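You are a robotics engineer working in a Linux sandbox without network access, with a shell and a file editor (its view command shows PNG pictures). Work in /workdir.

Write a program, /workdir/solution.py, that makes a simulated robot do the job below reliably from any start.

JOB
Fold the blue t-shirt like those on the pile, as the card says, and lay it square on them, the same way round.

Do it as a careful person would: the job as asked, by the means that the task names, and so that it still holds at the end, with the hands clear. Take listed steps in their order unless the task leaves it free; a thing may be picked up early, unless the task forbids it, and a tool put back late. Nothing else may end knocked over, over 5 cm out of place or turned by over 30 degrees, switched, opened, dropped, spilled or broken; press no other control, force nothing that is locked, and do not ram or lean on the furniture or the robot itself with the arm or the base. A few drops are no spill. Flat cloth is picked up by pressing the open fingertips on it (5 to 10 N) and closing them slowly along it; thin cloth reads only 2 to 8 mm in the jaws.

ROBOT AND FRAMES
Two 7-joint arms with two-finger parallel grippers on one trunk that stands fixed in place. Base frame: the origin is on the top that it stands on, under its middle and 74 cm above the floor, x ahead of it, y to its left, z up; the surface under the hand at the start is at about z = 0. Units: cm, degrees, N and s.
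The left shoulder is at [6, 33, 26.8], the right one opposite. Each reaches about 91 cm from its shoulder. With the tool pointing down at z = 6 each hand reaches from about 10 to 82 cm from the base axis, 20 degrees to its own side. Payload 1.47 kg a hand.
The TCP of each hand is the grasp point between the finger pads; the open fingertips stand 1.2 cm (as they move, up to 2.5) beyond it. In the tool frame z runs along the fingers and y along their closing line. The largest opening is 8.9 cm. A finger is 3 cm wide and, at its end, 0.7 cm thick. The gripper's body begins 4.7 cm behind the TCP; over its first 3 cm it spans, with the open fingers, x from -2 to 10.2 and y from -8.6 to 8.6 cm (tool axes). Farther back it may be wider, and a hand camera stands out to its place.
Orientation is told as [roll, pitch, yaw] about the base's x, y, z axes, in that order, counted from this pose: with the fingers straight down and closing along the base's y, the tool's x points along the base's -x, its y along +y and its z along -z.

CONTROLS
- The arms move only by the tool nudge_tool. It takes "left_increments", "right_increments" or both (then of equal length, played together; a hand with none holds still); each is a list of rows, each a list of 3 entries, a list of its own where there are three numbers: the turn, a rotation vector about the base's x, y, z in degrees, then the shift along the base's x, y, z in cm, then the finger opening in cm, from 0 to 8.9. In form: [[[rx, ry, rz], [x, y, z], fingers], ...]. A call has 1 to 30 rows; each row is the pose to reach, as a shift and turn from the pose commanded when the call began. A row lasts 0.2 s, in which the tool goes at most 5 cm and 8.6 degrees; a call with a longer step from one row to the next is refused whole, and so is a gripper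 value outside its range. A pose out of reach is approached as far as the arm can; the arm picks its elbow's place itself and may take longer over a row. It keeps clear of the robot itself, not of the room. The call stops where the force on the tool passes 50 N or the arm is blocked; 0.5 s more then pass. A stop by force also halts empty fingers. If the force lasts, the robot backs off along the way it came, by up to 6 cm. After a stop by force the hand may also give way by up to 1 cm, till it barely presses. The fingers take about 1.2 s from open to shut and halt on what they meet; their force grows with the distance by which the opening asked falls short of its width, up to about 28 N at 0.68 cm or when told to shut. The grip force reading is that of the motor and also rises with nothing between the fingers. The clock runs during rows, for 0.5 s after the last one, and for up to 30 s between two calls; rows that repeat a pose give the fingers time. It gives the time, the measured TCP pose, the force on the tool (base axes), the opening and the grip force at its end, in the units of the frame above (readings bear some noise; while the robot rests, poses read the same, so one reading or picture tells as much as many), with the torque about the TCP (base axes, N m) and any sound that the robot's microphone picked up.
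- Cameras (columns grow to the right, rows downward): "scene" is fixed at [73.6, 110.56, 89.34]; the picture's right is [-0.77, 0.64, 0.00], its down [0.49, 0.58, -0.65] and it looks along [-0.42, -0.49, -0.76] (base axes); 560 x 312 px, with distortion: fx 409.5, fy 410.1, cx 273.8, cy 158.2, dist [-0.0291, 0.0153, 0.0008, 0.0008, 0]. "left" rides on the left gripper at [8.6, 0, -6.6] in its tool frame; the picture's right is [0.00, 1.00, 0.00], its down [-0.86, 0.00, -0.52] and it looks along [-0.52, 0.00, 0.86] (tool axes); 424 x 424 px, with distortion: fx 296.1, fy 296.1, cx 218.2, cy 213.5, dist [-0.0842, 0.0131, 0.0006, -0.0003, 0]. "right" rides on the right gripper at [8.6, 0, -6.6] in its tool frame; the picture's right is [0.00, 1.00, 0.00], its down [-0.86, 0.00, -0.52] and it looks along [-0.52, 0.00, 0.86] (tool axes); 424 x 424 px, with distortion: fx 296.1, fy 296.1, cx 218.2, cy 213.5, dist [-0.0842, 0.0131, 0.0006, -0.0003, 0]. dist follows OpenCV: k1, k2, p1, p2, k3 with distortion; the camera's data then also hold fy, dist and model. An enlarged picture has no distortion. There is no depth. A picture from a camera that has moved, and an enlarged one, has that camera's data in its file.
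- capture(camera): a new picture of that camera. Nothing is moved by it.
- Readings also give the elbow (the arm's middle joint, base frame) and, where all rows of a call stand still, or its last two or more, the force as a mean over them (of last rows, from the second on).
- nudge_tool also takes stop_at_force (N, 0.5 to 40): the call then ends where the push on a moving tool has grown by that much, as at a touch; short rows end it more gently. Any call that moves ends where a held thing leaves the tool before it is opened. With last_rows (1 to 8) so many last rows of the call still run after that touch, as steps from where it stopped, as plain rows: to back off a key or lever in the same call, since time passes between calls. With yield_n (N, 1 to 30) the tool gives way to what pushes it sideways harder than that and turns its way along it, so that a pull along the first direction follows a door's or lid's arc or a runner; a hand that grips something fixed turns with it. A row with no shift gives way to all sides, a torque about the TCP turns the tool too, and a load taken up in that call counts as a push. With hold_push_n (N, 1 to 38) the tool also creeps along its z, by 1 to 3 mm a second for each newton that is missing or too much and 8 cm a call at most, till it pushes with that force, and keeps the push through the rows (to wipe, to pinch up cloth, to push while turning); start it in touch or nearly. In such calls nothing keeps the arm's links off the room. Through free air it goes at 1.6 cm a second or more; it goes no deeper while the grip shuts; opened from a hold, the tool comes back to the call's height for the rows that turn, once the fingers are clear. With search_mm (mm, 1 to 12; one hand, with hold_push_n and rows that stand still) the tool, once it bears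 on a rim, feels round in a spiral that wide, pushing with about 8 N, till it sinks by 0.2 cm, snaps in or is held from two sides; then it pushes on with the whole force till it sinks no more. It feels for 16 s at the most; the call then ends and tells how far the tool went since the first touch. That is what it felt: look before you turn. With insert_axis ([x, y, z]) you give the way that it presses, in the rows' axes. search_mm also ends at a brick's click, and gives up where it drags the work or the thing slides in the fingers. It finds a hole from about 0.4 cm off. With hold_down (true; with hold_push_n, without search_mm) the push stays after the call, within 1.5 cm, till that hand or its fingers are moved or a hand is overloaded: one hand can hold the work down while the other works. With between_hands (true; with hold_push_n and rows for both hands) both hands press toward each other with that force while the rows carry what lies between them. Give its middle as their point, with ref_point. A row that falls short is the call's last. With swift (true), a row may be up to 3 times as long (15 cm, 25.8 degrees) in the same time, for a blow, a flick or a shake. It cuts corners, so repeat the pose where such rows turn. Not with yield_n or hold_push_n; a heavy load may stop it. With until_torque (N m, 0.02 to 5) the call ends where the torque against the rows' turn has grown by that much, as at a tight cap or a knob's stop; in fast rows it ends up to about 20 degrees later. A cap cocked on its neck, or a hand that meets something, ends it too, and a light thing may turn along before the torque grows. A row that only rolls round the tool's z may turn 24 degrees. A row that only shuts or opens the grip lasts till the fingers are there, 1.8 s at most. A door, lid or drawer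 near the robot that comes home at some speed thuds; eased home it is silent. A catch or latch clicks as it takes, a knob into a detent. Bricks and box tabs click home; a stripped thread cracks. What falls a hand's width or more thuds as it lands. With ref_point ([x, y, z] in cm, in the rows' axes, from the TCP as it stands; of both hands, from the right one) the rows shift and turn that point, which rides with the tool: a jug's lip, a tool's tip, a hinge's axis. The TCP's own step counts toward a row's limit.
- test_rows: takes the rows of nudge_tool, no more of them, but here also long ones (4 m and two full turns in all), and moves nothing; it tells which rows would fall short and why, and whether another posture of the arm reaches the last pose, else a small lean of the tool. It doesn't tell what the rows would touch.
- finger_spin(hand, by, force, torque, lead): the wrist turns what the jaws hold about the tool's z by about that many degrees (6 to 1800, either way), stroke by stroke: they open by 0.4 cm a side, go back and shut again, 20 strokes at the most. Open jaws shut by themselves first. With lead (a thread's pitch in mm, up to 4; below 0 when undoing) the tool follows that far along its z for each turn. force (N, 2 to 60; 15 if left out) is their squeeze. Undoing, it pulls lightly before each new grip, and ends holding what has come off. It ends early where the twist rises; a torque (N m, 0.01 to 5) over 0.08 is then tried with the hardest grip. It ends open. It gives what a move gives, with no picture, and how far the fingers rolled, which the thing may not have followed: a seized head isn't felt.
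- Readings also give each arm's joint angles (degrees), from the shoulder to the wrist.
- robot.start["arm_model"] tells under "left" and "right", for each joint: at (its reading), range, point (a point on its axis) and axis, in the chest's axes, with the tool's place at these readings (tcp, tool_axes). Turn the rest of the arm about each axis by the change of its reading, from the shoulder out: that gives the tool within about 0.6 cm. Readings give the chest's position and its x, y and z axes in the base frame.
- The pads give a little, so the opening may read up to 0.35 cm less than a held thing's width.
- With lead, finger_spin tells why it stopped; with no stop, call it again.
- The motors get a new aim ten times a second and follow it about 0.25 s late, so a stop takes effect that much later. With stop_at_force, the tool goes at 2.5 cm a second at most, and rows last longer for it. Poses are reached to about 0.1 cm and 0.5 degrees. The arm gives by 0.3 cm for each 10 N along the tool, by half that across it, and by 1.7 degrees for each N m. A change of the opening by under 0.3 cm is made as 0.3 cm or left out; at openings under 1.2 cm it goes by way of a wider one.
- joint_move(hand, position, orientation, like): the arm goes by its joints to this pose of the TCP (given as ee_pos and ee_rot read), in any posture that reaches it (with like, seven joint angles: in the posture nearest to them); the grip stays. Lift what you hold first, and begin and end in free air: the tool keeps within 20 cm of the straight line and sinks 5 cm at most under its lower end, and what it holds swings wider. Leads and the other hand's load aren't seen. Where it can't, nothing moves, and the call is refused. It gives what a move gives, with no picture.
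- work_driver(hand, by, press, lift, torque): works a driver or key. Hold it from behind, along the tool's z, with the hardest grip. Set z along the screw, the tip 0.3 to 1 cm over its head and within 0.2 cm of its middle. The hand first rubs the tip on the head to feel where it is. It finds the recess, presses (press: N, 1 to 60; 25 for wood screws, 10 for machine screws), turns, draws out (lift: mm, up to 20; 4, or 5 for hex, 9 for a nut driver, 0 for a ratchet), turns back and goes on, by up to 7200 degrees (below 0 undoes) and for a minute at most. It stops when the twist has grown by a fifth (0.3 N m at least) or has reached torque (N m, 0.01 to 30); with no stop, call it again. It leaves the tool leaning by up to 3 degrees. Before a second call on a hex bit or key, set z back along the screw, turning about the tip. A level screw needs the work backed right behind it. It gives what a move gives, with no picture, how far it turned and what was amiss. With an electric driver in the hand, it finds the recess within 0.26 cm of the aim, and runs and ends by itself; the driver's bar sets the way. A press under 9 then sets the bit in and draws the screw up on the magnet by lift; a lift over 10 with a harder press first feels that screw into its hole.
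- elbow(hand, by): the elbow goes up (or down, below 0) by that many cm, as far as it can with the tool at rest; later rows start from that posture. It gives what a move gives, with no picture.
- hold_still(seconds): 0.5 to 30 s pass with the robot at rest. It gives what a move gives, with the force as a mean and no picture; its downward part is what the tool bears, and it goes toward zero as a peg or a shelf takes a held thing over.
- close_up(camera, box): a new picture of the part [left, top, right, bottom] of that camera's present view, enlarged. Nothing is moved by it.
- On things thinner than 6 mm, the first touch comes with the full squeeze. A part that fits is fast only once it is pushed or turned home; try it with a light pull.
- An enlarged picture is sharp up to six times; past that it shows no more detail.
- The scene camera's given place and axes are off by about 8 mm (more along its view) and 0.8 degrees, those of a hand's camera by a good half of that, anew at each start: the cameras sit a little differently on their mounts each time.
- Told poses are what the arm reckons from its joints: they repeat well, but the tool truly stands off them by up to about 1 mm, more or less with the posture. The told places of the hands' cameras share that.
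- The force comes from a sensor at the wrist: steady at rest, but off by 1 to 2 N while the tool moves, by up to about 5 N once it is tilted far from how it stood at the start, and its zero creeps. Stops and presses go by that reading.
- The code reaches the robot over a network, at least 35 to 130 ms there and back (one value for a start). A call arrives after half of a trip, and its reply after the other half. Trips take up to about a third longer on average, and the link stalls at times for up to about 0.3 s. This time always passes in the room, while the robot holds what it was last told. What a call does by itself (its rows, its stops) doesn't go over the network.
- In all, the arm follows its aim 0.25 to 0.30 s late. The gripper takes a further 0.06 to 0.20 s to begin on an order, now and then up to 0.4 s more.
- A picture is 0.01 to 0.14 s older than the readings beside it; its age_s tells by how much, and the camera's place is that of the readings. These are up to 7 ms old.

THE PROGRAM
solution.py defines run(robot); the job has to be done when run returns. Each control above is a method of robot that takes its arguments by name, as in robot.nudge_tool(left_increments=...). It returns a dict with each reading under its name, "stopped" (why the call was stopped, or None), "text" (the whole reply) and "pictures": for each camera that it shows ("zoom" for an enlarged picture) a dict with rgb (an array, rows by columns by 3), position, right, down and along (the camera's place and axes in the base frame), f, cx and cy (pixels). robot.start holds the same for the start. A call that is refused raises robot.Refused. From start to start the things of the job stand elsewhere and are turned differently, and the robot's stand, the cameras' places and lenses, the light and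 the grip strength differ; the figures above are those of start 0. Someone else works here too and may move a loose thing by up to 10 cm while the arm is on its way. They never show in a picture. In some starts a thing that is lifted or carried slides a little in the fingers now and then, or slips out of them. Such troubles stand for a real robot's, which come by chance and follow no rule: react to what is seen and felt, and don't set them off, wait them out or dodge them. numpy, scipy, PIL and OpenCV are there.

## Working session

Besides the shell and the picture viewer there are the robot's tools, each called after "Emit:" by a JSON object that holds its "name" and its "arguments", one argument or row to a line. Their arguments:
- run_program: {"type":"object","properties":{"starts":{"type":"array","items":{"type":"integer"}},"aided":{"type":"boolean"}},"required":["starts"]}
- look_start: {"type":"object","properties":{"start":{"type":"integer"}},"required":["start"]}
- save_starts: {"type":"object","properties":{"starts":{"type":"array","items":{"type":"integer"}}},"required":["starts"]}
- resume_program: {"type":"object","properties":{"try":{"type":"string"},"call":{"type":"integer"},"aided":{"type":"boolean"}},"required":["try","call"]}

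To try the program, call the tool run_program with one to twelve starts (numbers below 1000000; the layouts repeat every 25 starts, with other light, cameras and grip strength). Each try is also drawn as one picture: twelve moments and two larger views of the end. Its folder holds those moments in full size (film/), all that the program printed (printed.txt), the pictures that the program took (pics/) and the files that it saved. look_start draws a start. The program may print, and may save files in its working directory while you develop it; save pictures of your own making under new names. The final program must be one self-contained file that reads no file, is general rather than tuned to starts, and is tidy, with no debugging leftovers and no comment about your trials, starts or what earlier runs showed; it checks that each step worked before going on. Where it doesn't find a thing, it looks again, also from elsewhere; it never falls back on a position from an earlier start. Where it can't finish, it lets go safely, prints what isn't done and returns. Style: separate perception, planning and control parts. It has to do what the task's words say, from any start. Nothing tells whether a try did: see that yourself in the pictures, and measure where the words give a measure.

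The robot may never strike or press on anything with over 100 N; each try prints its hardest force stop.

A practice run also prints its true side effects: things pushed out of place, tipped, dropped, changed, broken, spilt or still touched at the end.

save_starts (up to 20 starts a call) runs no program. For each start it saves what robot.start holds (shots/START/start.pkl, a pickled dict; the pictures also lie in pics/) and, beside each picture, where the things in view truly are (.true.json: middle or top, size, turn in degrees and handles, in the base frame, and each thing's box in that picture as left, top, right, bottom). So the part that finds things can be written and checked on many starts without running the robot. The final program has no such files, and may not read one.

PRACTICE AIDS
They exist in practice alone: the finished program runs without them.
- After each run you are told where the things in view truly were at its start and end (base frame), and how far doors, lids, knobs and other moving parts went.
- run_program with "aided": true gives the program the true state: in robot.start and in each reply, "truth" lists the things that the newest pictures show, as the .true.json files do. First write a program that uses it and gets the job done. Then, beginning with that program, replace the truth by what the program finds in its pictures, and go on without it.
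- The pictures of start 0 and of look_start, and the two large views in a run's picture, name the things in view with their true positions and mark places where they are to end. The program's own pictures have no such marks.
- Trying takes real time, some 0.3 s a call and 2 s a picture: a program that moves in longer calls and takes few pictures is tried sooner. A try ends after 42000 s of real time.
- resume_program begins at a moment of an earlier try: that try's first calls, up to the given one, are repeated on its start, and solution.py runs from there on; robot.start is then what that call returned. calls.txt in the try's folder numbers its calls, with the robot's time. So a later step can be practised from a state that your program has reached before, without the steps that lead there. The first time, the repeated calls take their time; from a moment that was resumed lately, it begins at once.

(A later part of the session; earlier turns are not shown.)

```bash
cd /workdir; wc -l src/*.py dev/*.py | tail -50; ls runs | tail -20
```

```text
   238 src/a_base.py
   194 src/b_sight.py
   190 src/c_plan.py
   168 src/d_control.py
   380 src/e_job.py
     9 dev/bb.py
    14 dev/col.py
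    82 dev/dbg.py
    12 dev/e1.py
    11 dev/e2.py
    30 dev/e3.py
    38 dev/e4.py
    60 dev/e5.py
    38 dev/e6.py
    58 dev/e7.py
     7 dev/ed.py
    16 dev/f1.py
    32 dev/f2.py
    32 dev/g1.py
     8 dev/g2.py
    25 dev/g3.py
    37 dev/geo.py
    21 dev/hv.py
    34 dev/job0.py
    25 dev/lay25.py
    25 dev/lib.py
    88 dev/lib0.py
    68 dev/mock.py
    12 dev/mont.py
    17 dev/p1.py
     6 dev/pv.py
    11 dev/r1.py
    17 dev/rect.py
    10 dev/sc.py
    18 dev/sh.py
     8 dev/sn.py
     7 dev/t1.py
    15 dev/t2.py
    11 dev/t3.py
     3 dev/t4.py
    17 dev/tops.py
    14 dev/tr.py
    15 dev/tv.py
  2121 total
018_start23
019_start10
019_start13
019_start16
019_start19
019_start23
019_start3
020_start0
020_start10
020_start13
020_start19
020_start23
020_start3
021_start13
022_start13
023_start13
024_start13
025_start13
026_start13
027_start13
```

```bash
cd /workdir; cat src/a_base.py src/b_sight.py
```

```text
import numpy as np
import cv2
from scipy import ndimage, optimize
from scipy.spatial.transform import Rotation

HANDS = ("left", "right")
UP = np.array([0.0, 0.0, 1.0])
PILE_TOP = 3.9
PILE_HALF = np.array([18.3, 14.3])
PRINT_ON_PILE = np.array([2.1, -0.3])

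# The open shirt: x across it from its middle line, y from the collar to the hem.
SHOULDER = np.array([13.7, 3.1])
SLEEVE_TIP = np.array([36.7, 15.0])
HEM_CORNER = np.array([23.7, 67.5])
SHOULDER_LINE = np.array([[0, 1.8], [4.0, 1.4], [7.7, 0.0], [10.0, 1.8], SHOULDER, [22.0, 5.9], SLEEVE_TIP])
SHOULDER_GRIP = np.array([15.0, 5.6])
FOLD_HALF = 14.4
FOLD_GRIP = 15.6
FOLD_LENGTH = 35.6
FOLD_LOSS = 7.5

WIDE = 8.9
PINCH_DRAW = 1.1
TIME_LIMIT = 700.0
BED_LENGTH = 86.0
TAIL_DRAG = np.array([3.0, -30.0])


class Trouble(Exception):
    """A step did not work."""


def unit(v):
    v = np.asarray(v, float)
    return v / (np.linalg.norm(v) + 1e-9)


def distance(a, b):
    return float(np.linalg.norm(np.asarray(a) - b))


def heading(degrees):
    return np.array([np.cos(np.radians(degrees)), np.sin(np.radians(degrees))])


def bearing(v):
    return float(np.degrees(np.arctan2(v[1], v[0])))


def wrap(degrees, period=360.0):
    return (degrees + period / 2) % period - period / 2


def at(xy, z):
    return np.array([xy[0], xy[1], z], float)


def spin(degrees):
    return Rotation.from_euler("z", degrees, degrees=True)


class Placement:
    """A place and a turn in the table's plane."""

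    def __init__(self, origin, angle):
        self.origin = np.asarray(origin, float)
        self.angle = float(angle)
        self.axes = np.array([heading(angle), heading(angle + 90)])

    def outer(self, points):
        return np.asarray(points, float) @ self.axes + self.origin

    def inner(self, points):
        return (np.asarray(points, float) - self.origin) @ self.axes.T

    def turned(self, degrees):
        return Placement(self.origin, self.angle + degrees)

    def toward(self, goal, share):
        return Placement(self.origin + share * (goal.origin - self.origin),
                         self.angle + share * wrap(goal.angle - self.angle))


# ---------------------------------------------------------------- perception

def balanced(rgb):
    """The picture without its colour cast, so that the pale table top comes out grey."""
    light = rgb.sum(-1)
    pale = np.median(rgb[light >= np.percentile(light, 70)], axis=0) + 1
    return np.ascontiguousarray(rgb * pale.mean() / pale)


class Picture:
    """A camera picture with its geometry, turned into the working frame.

    The bias is how far the camera sees things shifted, toward the picture's top and left."""

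    def __init__(self, data, to_frame, bias=(0.0, 0.0)):
        self.rgb = balanced(np.asarray(data["rgb"], np.float32))
        self.position = to_frame.apply(np.array(data["position"], float))
        self.axes = to_frame.apply(np.array([data["right"], data["down"], data["along"]], float))
        self.position -= spin(bearing(self.axes[0]) + 90).apply(at(bias, 0))
        self.focal = np.array([data["f"], data.get("fy", data["f"])], float)
        self.centre = np.array([data["cx"], data["cy"]], float)
        self.dist = np.array(data.get("dist", np.zeros(5)), float)

    def project(self, points):
        seen = (np.asarray(points, float) - self.position) @ self.axes.T
        depth = np.maximum(seen[..., 2], 1e-3)
        x, y = seen[..., 0] / depth, seen[..., 1] / depth
        r2 = np.minimum(x * x + y * y, 2.0)
        k1, k2, p1, p2, k3 = self.dist
        gain = 1 + r2 * (k1 + r2 * (k2 + r2 * k3))
        bent = np.stack([x * gain + 2 * p1 * x * y + p2 * (r2 + 2 * x * x),
                         y * gain + p1 * (r2 + 2 * y * y) + 2 * p2 * x * y], -1)
        return np.where((r2 < 2.0)[..., None], bent * self.focal + self.centre, -1e4)

    def colours(self, points):
        """Colours at a grid of points; black where the picture does not show them."""
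        pixels = self.project(points).astype(np.float32)
        return cv2.remap(self.rgb, pixels[..., 0], pixels[..., 1], cv2.INTER_LINEAR)


def lattice(x_range, y_range, step):
    xs, ys = np.arange(*x_range, step), np.arange(*y_range, step)
    return np.stack(np.meshgrid(xs, ys, indexing="ij"), -1)


def raised(xy, z):
    return np.concatenate([xy, np.broadcast_to(z, xy.shape[:-1])[..., None]], -1)


def blueness(rgb):
    return (rgb[..., 2] - rgb[..., 0]) / (rgb[..., 2] + rgb[..., 0] + 12.0)


def is_blue(rgb):
    return blueness(rgb) > 0.215


def is_yellow(rgb):
    return (blueness(rgb) < -0.25) & (rgb[..., 1] > 0.65 * rgb[..., 0])


def robust_line(t, values, tolerance=0.4, steepest=0.3):
    """Slope, offset and inlier count of the line that most of the samples lie on."""
    t, values = np.asarray(t, float), np.asarray(values, float)
    if len(t) < 8:
        return 0.0, 0.0, 0
    picks = np.linspace(0, len(t) - 1, min(len(t), 16)).astype(int)
    best = np.zeros(len(t), bool)
    for i in picks:
        for j in picks[picks > i]:
            slope = (values[j] - values[i]) / (t[j] - t[i] + 1e-9)
            near = abs(values - values[i] - slope * (t - t[i])) < tolerance
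            if abs(slope) < steepest and near.sum() > best.sum():
                best = near
    if best.sum() < 4:
        return 0.0, 0.0, 0
    slope, offset = np.polyfit(t[best], values[best], 1)
    return slope, offset, int(best.sum())


def find_prints(rgb, xy, step):
    """Chest prints in a top view: origin on the yellow sign, x toward the lettering under it."""
    blue = is_blue(rgb)
    labels, count = ndimage.label(ndimage.binary_closing(is_yellow(rgb), iterations=2))
    prints = []
    for index in range(1, count + 1):
        sign = labels == index
        if not 12 < sign.sum() * step ** 2 < 45:
            continue
        middle = xy[sign].mean(0)
        distance = np.linalg.norm(xy - middle, axis=-1)
        ring = (distance > 5) & (distance < 10)
        if blue[ring].mean() < 0.6:
            continue
        cloth = np.median(rgb[ring & blue], axis=0)
        pale = (distance < 10.5) & (rgb[..., 0] > 1.6 * cloth[0]) & (rgb[..., 2] > 1.05 * cloth[2])
        if pale.sum() * step ** 2 < 8:
            continue
        letters = xy[pale]
        normal = np.linalg.eigh(np.cov(letters.T))[1][:, 0]
        prints.append(Placement(middle, bearing(normal * np.sign(normal @ (letters.mean(0) - middle)))))
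    return prints


def side_of(picture, frame, outward, span, reach, height):
    """Turn and distance of a straight side of something blue, going outward from the frame's origin."""
    side = frame.turned(outward)
    grid = lattice(reach, span, 0.15)
    rgb = picture.colours(raised(side.outer(grid), height))
    bare = ~is_blue(rgb)
    first = bare.argmax(0)
    good = bare.any(0) & (first > 0)
    slope, offset, count = robust_line(grid[0, good, 1], grid[first[good], 0, 0], 0.3)
    return -np.degrees(np.arctan(slope)), offset, count / grid.shape[1]


def find_pile(picture, near=None):
    """The top shirt of the pile: origin in its middle, x from the collar to the fold."""
    xy = lattice((-20, 110), (-70, 110), 0.3) if near is None else near + lattice((-30, 30), (-50, 50), 0.3)
    for mark in sorted(find_prints(picture.colours(raised(xy, PILE_TOP)), xy, 0.3), key=lambda m: -m.origin[1]):
        rough = Placement(mark.outer(-PRINT_ON_PILE), mark.angle)
        sides = [side_of(picture, rough, 90, (-14, 10), (10, 19), PILE_TOP),
                 side_of(picture, rough, -90, (-10, 14), (10, 19), PILE_TOP),
                 side_of(picture, rough, 0, (-11, 11), (13, 22), PILE_TOP)]
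        turns = [turn for turn, _, share in sides if share > 0.5]
        if len(turns) >= 2:
            mark = Placement(mark.origin, mark.angle + np.mean(turns))
            return Placement(mark.outer(-PRINT_ON_PILE), mark.angle)
    return None


def find_edge(picture, frame, reach, span):
    """Where the pale table top ends in the frame's x direction: origin on that edge, x pointing off the table."""
    grid = lattice(reach, span, 0.25)
    rgb = picture.colours(raised(frame.outer(grid), 0.0))
    shown = ndimage.binary_erosion(rgb.sum(-1) > 0, iterations=9, border_value=1)
    rgb = cv2.GaussianBlur(rgb, (0, 0), 1.0)
    light = rgb.sum(-1)
    usable = shown[4:-4] & (blueness(rgb[:-8]) < 0.14) & (blueness(rgb[8:]) < 0.28)
    drop = np.where(usable, (light[:-8] - light[8:]) / (light[:-8] + light[8:] + 1), 0) > 0.18
    steep = np.where(drop & (np.cumsum(np.cumsum(drop, 0) > 0, 0) < 10), light[3:-5] - light[5:-3], 0)
    good = steep.max(0) > 0
    slope, offset, count = robust_line(grid[0, good, 1], grid[steep.argmax(0)[good] + 4, 0, 0])
    if count < 50:
        return None
    return Placement(frame.outer([offset, 0]), frame.angle - np.degrees(np.arctan(slope)))


def free_run(picture, frame, reach):
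    """How far the bare table top is seen to go on in the frame's x direction."""
    grid = lattice(reach, (-10, 10), 0.5)
    light = np.median(picture.colours(raised(frame.outer(grid), 0.0)).sum(-1), axis=1)
    beyond = np.append(light[:-1] < 0.78 * light[:4].mean(), True)
    return grid[beyond.argmax(), 0, 0]


def disc(radius):
    return cv2.getStructuringElement(cv2.MORPH_ELLIPSE, (2 * radius + 1, 2 * radius + 1))


class TopView:
    """What a picture shows of a stretch of the table, as seen from straight above."""

    STEP = 0.25

    def __init__(self, picture, edge, stretch, height):
        self.xy = lattice((edge - 52, edge + 2), stretch, self.STEP)
        self.rgb = picture.colours(raised(self.xy, height))

    def cloth(self):
        """The largest blue thing."""
        blue = ndimage.binary_opening(is_blue(self.rgb), disc(1))
        labels, count = ndimage.label(ndimage.binary_closing(blue | is_yellow(self.rgb), disc(2)))
        sizes = np.bincount(labels.ravel())[1:]
        if count == 0 or sizes.max() * self.STEP ** 2 < 100:
            raise Trouble("the shirt is not in view")
        return Outline(self, ndimage.binary_fill_holes(labels == 1 + sizes.argmax()))


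class Outline:
    """The shape of the shirt on the table."""

    def __init__(self, view, mask):
        self.view, self.mask = view, mask
        self.points = view.xy[mask]
        self.rim = view.xy[mask & ~ndimage.binary_erosion(mask)]
        self.depths = view.STEP * (ndimage.distance_transform_edt(mask) - ndimage.distance_transform_edt(~mask))

    def shows_print(self):
        return (is_yellow(self.view.rgb) & self.mask).sum() * self.view.STEP ** 2 > 4

    def chest_print(self):
        for mark in find_prints(self.view.rgb, self.view.xy, self.view.STEP):
            if self.depth([mark.origin])[0] > 5:
                return mark
        raise Trouble("the folded shirt does not show its front")

    def depth(self, points):
        """How far points lie inside the outline; below zero outside."""
        index = (np.asarray(points, float) - self.view.xy[0, 0]) / self.view.STEP
        return ndimage.map_coordinates(self.depths, np.moveaxis(index, -1, 0), order=1, mode="nearest")

    def inward(self, xy):
        """The way from that spot into the cloth."""
        nearest = np.argsort(np.linalg.norm(self.points - xy, axis=1))[:1200]
        return unit(self.points[nearest].mean(0) - xy)

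    def corners(self, radius=4.5):
        """Points of the outline that stick out."""
        contours = cv2.findContours(self.mask.astype(np.uint8), cv2.RETR_EXTERNAL, cv2.CHAIN_APPROX_NONE)[0]
        columns, rows = max(contours, key=len)[:, 0].T
        window = disc(int(radius / self.view.STEP)).astype(np.float32)
        fills = cv2.filter2D(self.mask.astype(np.float32), -1, window / window.sum(),
                             borderType=cv2.BORDER_CONSTANT)[rows, columns]
        found = []
        for index in np.argsort(fills):
            point = self.view.xy[rows[index], columns[index]]
            if found and fills[index] > 0.42:
                break
            if all(np.linalg.norm(point - other.origin) > radius for other in found):
                behind = self.points[np.linalg.norm(self.points - point, axis=1) < radius].mean(0)
                found.append(Corner(point, bearing(point - behind), 360 * fills[index]))
        return found

    def reach(self, frame, outward, span):
        """For lines side by side, how far the shirt reaches from the frame's origin in that direction."""
        grid = lattice((-10, 80), span, 0.25)
        inside = self.depth(frame.turned(outward).outer(grid)) > 0
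        return grid[0, :, 1], np.where(inside, grid[..., 0], grid[0, 0, 0]).max(0)

    def extent(self, frame, outward, line):
        return float(np.median(self.reach(frame, outward, (line - 1, line + 1))[1]))

    def side(self, frame, outward, span):
        """The straight side in that direction: origin on it, x pointing away from the shirt."""
        slope, offset, count = robust_line(*self.reach(frame, outward, span), tolerance=0.8)
        if count == 0:
            raise Trouble("the shirt has no straight side there")
        looking = frame.turned(outward)
        return Placement(looking.outer([offset, 0]), looking.angle - np.degrees(np.arctan(slope)))


class Corner(Placement):
    """A corner of the shirt's outline, with x pointing outward; its width is an angle."""

    def __init__(self, origin, angle, width):
        super().__init__(origin, angle)
        self.width = width


def along(line, spacing=1.0):
    lengths = np.concatenate([[0], np.cumsum(np.linalg.norm(np.diff(line, axis=0), axis=1))])
    steps = np.arange(0, lengths[-1], spacing)
    return np.stack([np.interp(steps, lengths, line[:, 0]), np.interp(steps, lengths, line[:, 1])], -1)


def find_hem(outline, beyond):
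    """The two corners of a straight side as long as the hem that lies along the table, past that x."""
    corners = [corner for corner in outline.corners() if corner.origin[0] > beyond]
    pairs = [(a, b) for a in corners for b in corners
             if 38.5 < distance(a.origin, b.origin) < 52 and abs(bearing(b.origin - a.origin) - 90) < 25
             and abs(outline.depth(along(np.array([a.origin, b.origin])))).max() < 3.5]
    return min(pairs, key=lambda pair: pair[0].width + pair[1].width, default=None)


def find_shoulder(outline, tip):
    """Place of the shirt if that corner is a sleeve's tip, with its shoulder and the collar lying flat before it."""
    seam = SLEEVE_TIP - SHOULDER
    ring = tip + np.linalg.norm(seam) * heading(np.arange(-75.0, -135.0, -0.5)).T
    turn = Placement([0, 0], bearing(tip - ring[(outline.depth(ring) > 0).argmax()]) - bearing(seam))
    shirt = Placement(tip - turn.outer(SLEEVE_TIP), turn.angle)
    return shirt if abs(outline.depth(shirt.outer(along(SHOULDER_LINE[1:])))).max() < 2.5 else None


def find_collar(outline, guess, widths):
    """Place of the shirt by its collar and shoulders, which show that far to either side, and the worst miss."""
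    marks = np.concatenate([along(SHOULDER_LINE)[:0:-1] * [-1, 1], along(SHOULDER_LINE)])
    marks = marks[(marks[:, 0] > widths[0]) & (marks[:, 0] < widths[1])]

    def best_at(angle, origins):
        misses = abs(outline.depth(origins[:, None] + Placement([0, 0], angle).outer(marks)))
        costs = np.minimum(misses, 1.5).mean(1)
        return costs.min(), Placement(origins[costs.argmin()], angle), misses[costs.argmin()].max()

    for reach, turn in ((10.0, 16.0), (1.0, 2.0)):
        origins = guess.origin + lattice((-reach, reach), (-reach, reach), reach / 16).reshape(-1, 2)
        _, guess, miss = min((best_at(guess.angle + offset, origins) for offset in np.linspace(-turn, turn, 17)),
                             key=lambda found: found[0])
    return guess, float(miss)


class OpenShirt(Placement):
    """The shirt with its inner side folded in: origin in the middle of the collar, y toward the middle of the hem."""

    def __init__(self, outline, bed):
        self.outline = outline
        self.collar, self.miss = find_collar(outline, bed, (-11, 18))
        self.hem = outline.side(bed, 90, (-16, 4))
        outwardness = bed.inner(outline.points).sum(1)
        self.corner = outline.points[outwardness > outwardness.max() - 0.5].mean(0)
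        super().__init__(self.collar.origin, bearing(self.corner - self.collar.origin) - bearing(HEM_CORNER))


class Strip(Placement):
    """The shirt with both sides folded in: origin in the middle of the collar, y toward the middle of the hem."""

    def __init__(self, outline, bed):
        self.outline = outline
        self.collar, self.miss = find_collar(outline, bed, (-10, 9))
        down = bed.inner(outline.points)[:, 1]
        self.hem = outline.points[abs(down - down.max() + 8) < 3].mean(0)
        super().__init__(self.collar.origin, bearing(self.hem - self.collar.origin) - 90)

    def sides(self, downs):
        """How far the inner and the outer side lie from the middle line, that far down from the collar."""
        return np.array([[self.outline.extent(self, 180, -down), self.outline.extent(self, 0, down)] for down in downs])


class Parcel(Placement):
    """The folded shirt: origin in its middle, x from the collar to the fold."""

    def __init__(self, outline):
        mark = outline.chest_print()

        def box(frame):
            return np.percentile(frame.inner(outline.rim), [0.5, 99.5], axis=0)

        frame = min((mark.turned(turn) for turn in np.arange(-10, 10, 0.5)),
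                    key=lambda frame: np.percentile(abs(frame.inner(outline.rim)[:, None] - box(frame)).min((1, 2)), 65))
        low, high = box(frame)
        super().__init__(frame.outer((low + high) / 2), frame.angle)
        self.size = high - low
        self.outline = outline
        self.mark = Placement(self.inner(mark.origin), mark.angle - self.angle)

    def placed_on(self, pile, stack):
        """Where it lies in the outline of the stack, which it makes up together with that of the pile."""
        mark = stack.chest_print()
        turn = Placement([0, 0], mark.angle - self.mark.angle)
        guess = np.array([*(mark.origin - turn.outer(self.mark.origin)), turn.angle])

        def misses(change):
            pose = guess + change
            own = self.outline.depth(self.outer(Placement(pose[:2], pose[2]).inner(stack.rim)))
            return np.append(np.maximum(own, pile.depth(stack.rim)), change * [2.0, 2.0, 0.5])

        pose = guess + optimize.least_squares(misses, np.zeros(3), loss="soft_l1").x
        return Placement(pose[:2], pose[2])
```

```bash
cd /workdir; cat src/c_plan.py src/d_control.py
```

```text
# ------------------------------------------------------------------ planning

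class Aim:
    """Where a hand's shut fingertips go. Yaw is the side that its camera stands out to;
    lean points to where the wrist stands and is as long as the tilt in degrees."""

    FIELDS = ("tip", "yaw", "opening", "lean")

    def __init__(self, tip=None, yaw=None, opening=None, lean=None):
        self.tip = None if tip is None else np.asarray(tip, float)
        self.lean = None if lean is None else np.zeros(2) + lean
        self.yaw, self.opening = yaw, opening

    def after(self, last):
        return Aim(*[getattr(last if getattr(self, name) is None else self, name) for name in self.FIELDS])

    def toward(self, other, share):
        return Aim(*[(1 - share) * getattr(self, name) + share * getattr(other, name) for name in self.FIELDS])


def both(left, right, **pace):
    return {"left": left, "right": right, **pace}


def other(hand):
    return HANDS[1 - HANDS.index(hand)]


def excess(amount):
    return max(0.0, float(amount))


class Site:
    """The table, with x toward its front edge and y along that edge toward the pile and on to the table's end."""

    def __init__(self, edge, end, pile, shoulders):
        self.edge, self.end = edge, end
        self.home = self.pile = pile
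        self.shoulders = {hand: shoulders[hand][:2] for hand in HANDS}
        self.mast = -0.25 * (self.shoulders["left"] + self.shoulders["right"])
        self.bed = self.plan_bed()
        self.parking = self.plan_parking()
        self.clearing = self.plan_clearing()
        self.loading, self.stand = self.plan_loading()

    def crowding(self, hand, xy):
        """By how much a hand there lacks room from the robot itself."""
        limits = ((self.shoulders[hand], 21.0), (self.shoulders[other(hand)], 15.0), (self.mast, 12.0))
        return sum(excess(limit - distance(xy, centre)) for centre, limit in limits)

    def rubbing(self, line):
        """By how much cloth along that line lacks room from the robot's feet."""
        return sum(excess(9.0 - np.linalg.norm(along(line) - foot, axis=1).min())
                   for foot in (self.mast, *self.shoulders.values()))

    def plan_bed(self):
        """Where the open shirt lies: along the table's edge, the collar away from the pile."""
        def cost(bed):
            spots = (("right", (-14, 6)), ("right", (12, 0)), ("left", (-14, 65)), ("left", (-11, 3)))
            rubbing = self.rubbing(bed.outer([[-FOLD_HALF, 2], [-FOLD_HALF, HEM_CORNER[1]]]))
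            return (3 * sum(self.crowding(hand, bed.outer(spot)) for hand, spot in spots) + 8 * rubbing
                    + 0.1 * abs(bed.origin[1] + BED_LENGTH - self.home.origin[1]))

        return min((Placement([self.edge - 26, y], 0)
                    for y in np.arange(-30.0, min(10.0, self.end - BED_LENGTH - 3))), key=cost)

    def plan_parking(self):
        """Where the pile waits while the shirt needs the room."""
        clear = self.bed.origin[1] + BED_LENGTH
        if self.home.origin[1] > clear - 1:
            return self.home
        return Placement([self.home.origin[0] + 0.7, min(clear + 3, self.end - 3)], 0)

    def plan_clearing(self):
        """Where the shirt is lifted by the right hand and its tail is within the left one's reach."""
        def cost(spot):
            return (self.crowding("left", spot - [10, 0]) + self.crowding("right", spot + TAIL_DRAG)
                    + excess(distance(spot, self.shoulders["right"]) - 66) + excess(spot[1] - self.bed.origin[1] - 48)
                    + 0.1 * abs(spot[1] - self.bed.origin[1] - 37))

        return min((np.array([self.edge - 20, y]) for y in range(-10, 60)), key=cost)

    def plan_loading(self):
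        """Where the pile is within reach of both hands, and where the folded shirt lies beside it."""
        def cost(places):
            pile, stand = places
            stretch = distance(pile.outer(PILE_HALF * [0.9, -0.9]), self.shoulders["right"])
            moved = distance(pile.origin, self.home.origin)
            rubbing = sum(self.rubbing(place.outer([[-18.5, -13], [-18.5, 13]])) for place in places)
            crowding = (self.crowding("right", stand.outer([16, -12])) + self.crowding("left", stand.outer([-6, 13]))
                        + self.crowding("left", pile.outer([-6, 13])))
            return (excess(stretch - 76) + 4 * (rubbing + crowding) + 3 * (moved > 0) + 0.1 * moved
                    + 0.3 * (pile.origin[0] - self.home.origin[0]) + 0.05 * distance(pile.origin, stand.origin))

        piles = [Placement(self.home.origin + [x, y], self.home.angle) for x in (0, 3) for y in range(-40, 8, 2)]
        return min(((pile, Placement([self.edge - 22, pile.origin[1] - gap], 0))
                    for pile in piles for gap in (35, 39, 43)), key=cost)

    @property
    def pile_start(self):
        return self.pile.outer(PILE_HALF * [[1, -1], [-1, -1]])[:, 1].min()

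    def floor(self, xy):
        """The highest thing that fingers can meet there."""
        return PILE_TOP if (abs(self.pile.inner(xy[:2])) - PILE_HALF).max() < 2.0 else 0.0

    def above(self, xy, height):
        return at(xy, self.floor(xy) + height)

    def rest(self, hand):
        """Where a hand waits, out of the other's way."""
        offset, height = ([22, 42], 46) if hand == "left" else ([31, 4], 35)
        return Aim(at(self.shoulders[hand] + offset, height), 45, WIDE, 0)

    @staticmethod
    def lookout(xy, height, yaw=0.0):
        """Where the left hand's camera looks down on that spot."""
        return Aim(at(xy, height), yaw, WIDE, -18 * heading(yaw))

    def overview(self, hand):
        """Where that hand's camera sees all of the open shirt."""
        if hand == "left":
            return Aim([self.edge - 21, self.bed.origin[1] + 40, 56], 0, WIDE, [-18, 7])
        return Aim([self.edge - 21, self.bed.origin[1] + 22, 52], 0, WIDE, [-18, -14])

    def grip(self, hand, xy, closing, opening=3.5):
        """A pinch on the table with the fingers closing along that bearing and the camera away from the arm."""
        xy = np.array([min(xy[0], self.edge - 2.8), xy[1]])
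        outward = bearing(xy - self.shoulders[hand]) - (20 if hand == "right" else 0)
        return Aim(self.above(xy, 0), outward + wrap(closing + 90 - outward, 180), opening, 0)

    def corner_grip(self, hand, corner, closing=None):
        return self.grip(hand, corner.outer([-1.9, 0]), corner.angle if closing is None else closing, 4.0)


def loose_end(outline, site):
    """The corner of a heap that most clearly is an end of the shirt."""
    return min(outline.corners(3.0), key=lambda corner: corner.width + 90 * (corner.origin[0] > site.edge - 1))


def tail_end(outline):
    """The corner that trailed last; of two that lie about as far, the one farther in on the table."""
    corners = outline.corners()
    farthest = max(corners, key=lambda corner: corner.origin[1])
    rivals = [corner for corner in corners if corner.origin[1] > farthest.origin[1] - 9 and corner.width < 135]
    return min(rivals + [farthest], key=lambda corner: corner.origin[0])


def laying_path(site, span, overreach):
    """Held by a shoulder and the hem, the shirt hangs out before the table and is then drawn onto it over the edge.

    The overreach is how much farther out from the shirt's middle the hem is held; that part is laid back over it."""
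    def held(x, z, hem=(0.0, 1.0), lean=0.0, **pace):
        y = site.bed.origin[1] + SHOULDER_GRIP[1]
        out, rise = overreach * np.array(hem)
        return both(Aim([x + out, y + np.sqrt(span ** 2 - out ** 2 - rise ** 2), z + rise], 90, lean=[lean, 0]),
                    Aim([x, y, z], 90, lean=0), **pace)

    fold = site.bed.origin[0] - FOLD_HALF + 1.5
    path = [held(site.edge + 8, 50), {"rows": 3}, held(site.edge + 7, 22), held(site.edge + 4, 5),
            held(fold + 8, 4.5, (0, 1.4), 8, speed=15), held(fold, 2.0, (0, 1.8), 14, speed=12)]
    if overreach:
        path += [held(fold, 1.8, hem, lean, speed=12) for hem, lean in (((0, 1), 14), ((0.6, 0.6), 7), ((0.85, 0.1), 0))]
    return path


def turning_over(shirt, spots, folds):
    """Arcs that take the held spots of the shirt over its outer fold line."""
    path = []
    for angle in (50, 90, 130, 180):
        station = {"speed": 15.0, "rows": 3}
        for hand, (across, down) in spots.items():
            flap = (across - folds[hand] - 0.8) * heading(angle)
            station[hand] = Aim(at(shirt.outer([folds[hand] + 0.8 + flap[0], down]), max(2.2, 0.9 * flap[1] + 0.7)))
        path.append(station)
    return path


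def folding_line(site, strip, middle, travel):
    """Where the lifted shoulders are drawn back to, so that the hands can carry them all the way over."""
    def cost(line):
        crowding = (excess(7.5 - distance(line.outer([-FOLD_HALF, 0]), site.mast))
                    + excess(16 - distance(line.outer([FOLD_HALF, 0]), site.shoulders["right"])))
        stretch = excess(distance(line.outer([FOLD_HALF, travel]), site.shoulders["right"]) - 74)
        return 4 * crowding + stretch + 0.3 * distance(line.origin, middle)

    origins = [middle + [x, y] @ strip.axes for x in range(0, 6) for y in range(-30, 0)]
    return min((Placement(origin, bearing(strip.hem - origin) - 90) for origin in origins), key=cost)


# ------------------------------------------------------------------- control

class Arms:
    """Both arms, moved by their fingertips in the working frame."""

    FINGER = 2.5
    HAND_LENGTH = 27.2
    WRIST_OFFSET = 7.6
    WRIST_RANGE = (19.0, 62.5)

    def __init__(self, robot):
        self.robot = robot
        self.state = robot.start
        self.model = robot.start["arm_model"]
        self.aims = {}
        self.camera_bias = {}
        self.set_frame(0.0)

    def set_frame(self, angle):
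        for aim in self.aims.values():
            aim.tip = spin(self.angle - angle).apply(aim.tip)
            aim.lean = spin(self.angle - angle).apply(at(aim.lean, 0))[:2]
            aim.yaw += self.angle - angle
        self.angle = angle
        self.to_base = spin(angle)
        chest = np.array(self.state["chest position"])
        self.shoulders = {hand: spin(-angle).apply(chest + self.model[hand]["point"][0]) for hand in HANDS}

    def call(self, name, **arguments):
        try:
            reply = getattr(self.robot, name)(**arguments)
        except self.robot.Refused as refusal:
            raise Trouble(f"{name} was refused: {refusal}")
        if "left_ee_pos" in reply:
            self.state = reply
        return reply

    def picture(self, camera):
        data = self.call("capture", camera=camera)["pictures"][camera]
        return Picture(data, self.to_base.inv(), self.camera_bias.get(camera, (0.0, 0.0)))

    def measured(self, hand):
        return (np.array(self.state[hand + "_ee_pos"], float),
                Rotation.from_euler("xyz", self.state[hand + "_ee_rot"], degrees=True))

    def tip(self, hand):
        position, turn = self.measured(hand)
        return self.to_base.inv().apply(position - self.FINGER * turn.apply(UP))

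    def force(self, hand):
        return self.to_base.inv().apply(self.state[hand + "_wrist_force"])

    def holds(self, hand, thickness=0.09):
        return self.aims[hand].opening == 0 and self.state[hand + "_opening"] > thickness

    def contorted(self, hand):
        angles = self.state[hand + "_joint angles"]
        return max(abs(angles[2]), abs(angles[4])) > 25

    def azimuth(self, hand, xy):
        return bearing(self.to_base.apply(at(xy, 0) - self.shoulders[hand])) - self.angle

    def leaning(self, hand, aim):
        """The hand's turn: as asked, but leaning as far as the arm's reach and the trunk demand."""
        turn = Rotation.from_rotvec(np.cross(UP, at(aim.lean, 0)), degrees=True) * spin(aim.yaw + 180)
        ahead = at(heading(-self.angle), 0)
        own_side = self.to_base.apply(aim.tip)[1] * (1 if hand == "left" else -1)
        lacking = np.interp(own_side, (-3, 4), (15, 7)) - (aim.tip + self.HAND_LENGTH * turn.apply(UP)) @ ahead
        crowding = np.clip(lacking / self.HAND_LENGTH, 0, 0.7)
        turn = Rotation.from_rotvec(np.cross(UP, ahead) * np.arcsin(crowding)) * turn
        offset = aim.tip - self.shoulders[hand]
        hinge = np.cross(unit(at(offset, 0)), UP)
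        angles = np.radians(np.arange(-40, 110, 0.5))
        backs = Rotation.from_rotvec(angles[:, None] * hinge).apply(turn.apply(UP))
        wrists = offset + self.HAND_LENGTH * backs + self.WRIST_OFFSET * np.cross(hinge, backs)
        stretch = np.linalg.norm(wrists, axis=1)
        excess = np.maximum(0, np.maximum(self.WRIST_RANGE[0] - stretch, stretch - self.WRIST_RANGE[1]))
        excess += np.maximum(0, 12.0 - wrists @ unit(at(offset, 0)))
        return Rotation.from_rotvec(angles[np.argmin(excess + 5.0 * abs(angles))] * hinge) * turn

    def levelled(self, hand, aim):
        """The aim, turned as little as it takes for both fingertips of a leaning hand to touch."""
        def cost(yaw):
            tilt = abs(self.leaning(hand, Aim(yaw=yaw, lean=0).after(aim)).apply([0, 1, 0])[2])
            return 1000 * max(0.0, tilt - 0.1) + abs(yaw - aim.yaw)

        return Aim(yaw=min(aim.yaw + np.arange(-90, 91, 10), key=cost)).after(aim)

    def pose(self, hand, aim):
        turn = self.to_base * self.leaning(hand, aim)
        return self.to_base.apply(aim.tip) + self.FINGER * turn.apply(UP), turn

    def swing(self, hand, aim):
        """Take an empty hand there by its joints, elbow up and wrist in the middle of its range."""
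        position, turn = self.pose(hand, aim)
        sense = np.sign(self.model[hand]["axis"][0][2])
        azimuth = self.azimuth(hand, aim.tip)
        like = [sense * (azimuth + self.angle), -15, 0, 90, 0, 80, sense * wrap(azimuth - aim.yaw)]
        self.call("joint_move", hand=hand, position=position.tolist(),
                  orientation=turn.as_euler("xyz", degrees=True).tolist(), like=[float(q) for q in like])
        self.aims[hand] = aim

    def relax(self, hand):
        """Bring the arm back to its usual posture, if it finds a way there."""
        try:
            self.swing(hand, self.aims[hand])
        except Trouble:
            pass

    def leg(self, starts, goals, speed, least_rows):
        """Poses from the starts to the goals, one a row, within the limits of a row."""
        longest = max(np.linalg.norm(goals[hand].tip - starts[hand].tip) for hand in goals)
        count = max(least_rows, int(np.ceil(longest / (0.2 * speed))))

        def poses(share):
            aims = {hand: starts[hand].toward(goals[hand], share) for hand in goals}
            return {hand: (*self.pose(hand, aim), aim.opening) for hand, aim in aims.items()}

        rows, last = [], poses(0.0)
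        for index in range(1, count + 1):
            following = poses(index / count)
            turns = {hand: (following[hand][1] * last[hand][1].inv()).as_rotvec() for hand in goals}
            parts = int(np.ceil(max(max(np.linalg.norm(following[hand][0] - last[hand][0]) / 4.8,
                                        np.degrees(np.linalg.norm(turns[hand])) / 8.0, 0.1) for hand in goals)))
            for share in np.arange(1, parts + 1) / parts:
                rows.append({hand: ((1 - share) * last[hand][0] + share * following[hand][0],
                                    Rotation.from_rotvec(share * turns[hand]) * last[hand][1],
                                    following[hand][2]) for hand in goals})
            last = following
        return rows

    def move(self, *stations, **options):
        """Go through the stations: dicts of an Aim for each hand that moves, with speed (cm/s) or rows."""
        hands = [hand for hand in HANDS if any(hand in station for station in stations)]
        aims, rows = {hand: self.aims[hand] for hand in hands}, []
        for station in stations:
            goals = {hand: station.get(hand, Aim()).after(aims[hand]) for hand in hands}
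            rows += self.leg(aims, goals, station.get("speed", 22.0), station.get("rows", 1))
            aims = goals
        origins = {hand: self.measured(hand) for hand in hands}
        stopped = None
        while rows and not stopped:
            rows = self.lead_in(origins, rows[0]) + rows
            batch, rows = rows[:30], rows[30:]
            increments = {hand + "_increments": [
                [(row[hand][1] * origins[hand][1].inv()).as_rotvec(degrees=True).tolist(),
                 (row[hand][0] - origins[hand][0]).tolist(), float(np.clip(row[hand][2], 0, WIDE))]
                for row in batch] for hand in hands}
            stopped = self.call("nudge_tool", **increments, **options)["stopped"]
            for hand in hands:
                on_track = distance(self.measured(hand)[0], batch[-1][hand][0]) < 0.8
                origins[hand] = batch[-1][hand][:2] if on_track else self.measured(hand)
        for hand in hands:
            astray = stopped or np.linalg.norm(self.tip(hand) - aims[hand].tip) > 1.5
            self.aims[hand] = Aim(self.tip(hand)).after(aims[hand]) if astray else aims[hand]
        return stopped

    @staticmethod
    def lead_in(origins, row):
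        """Rows that bridge the gap if the hands stand too far from the first row."""
        turns = {hand: (row[hand][1] * turn.inv()).as_rotvec() for hand, (_, turn) in origins.items()}
        parts = int(np.ceil(max(max(np.linalg.norm(row[hand][0] - origins[hand][0]) / 4.98,
                                    np.degrees(np.linalg.norm(turns[hand])) / 8.55) for hand in origins)))
        return [{hand: (position + (row[hand][0] - position) * index / parts,
                        Rotation.from_rotvec(turns[hand] * index / parts) * turn, row[hand][2])
                 for hand, (position, turn) in origins.items()} for index in range(1, parts)]
```

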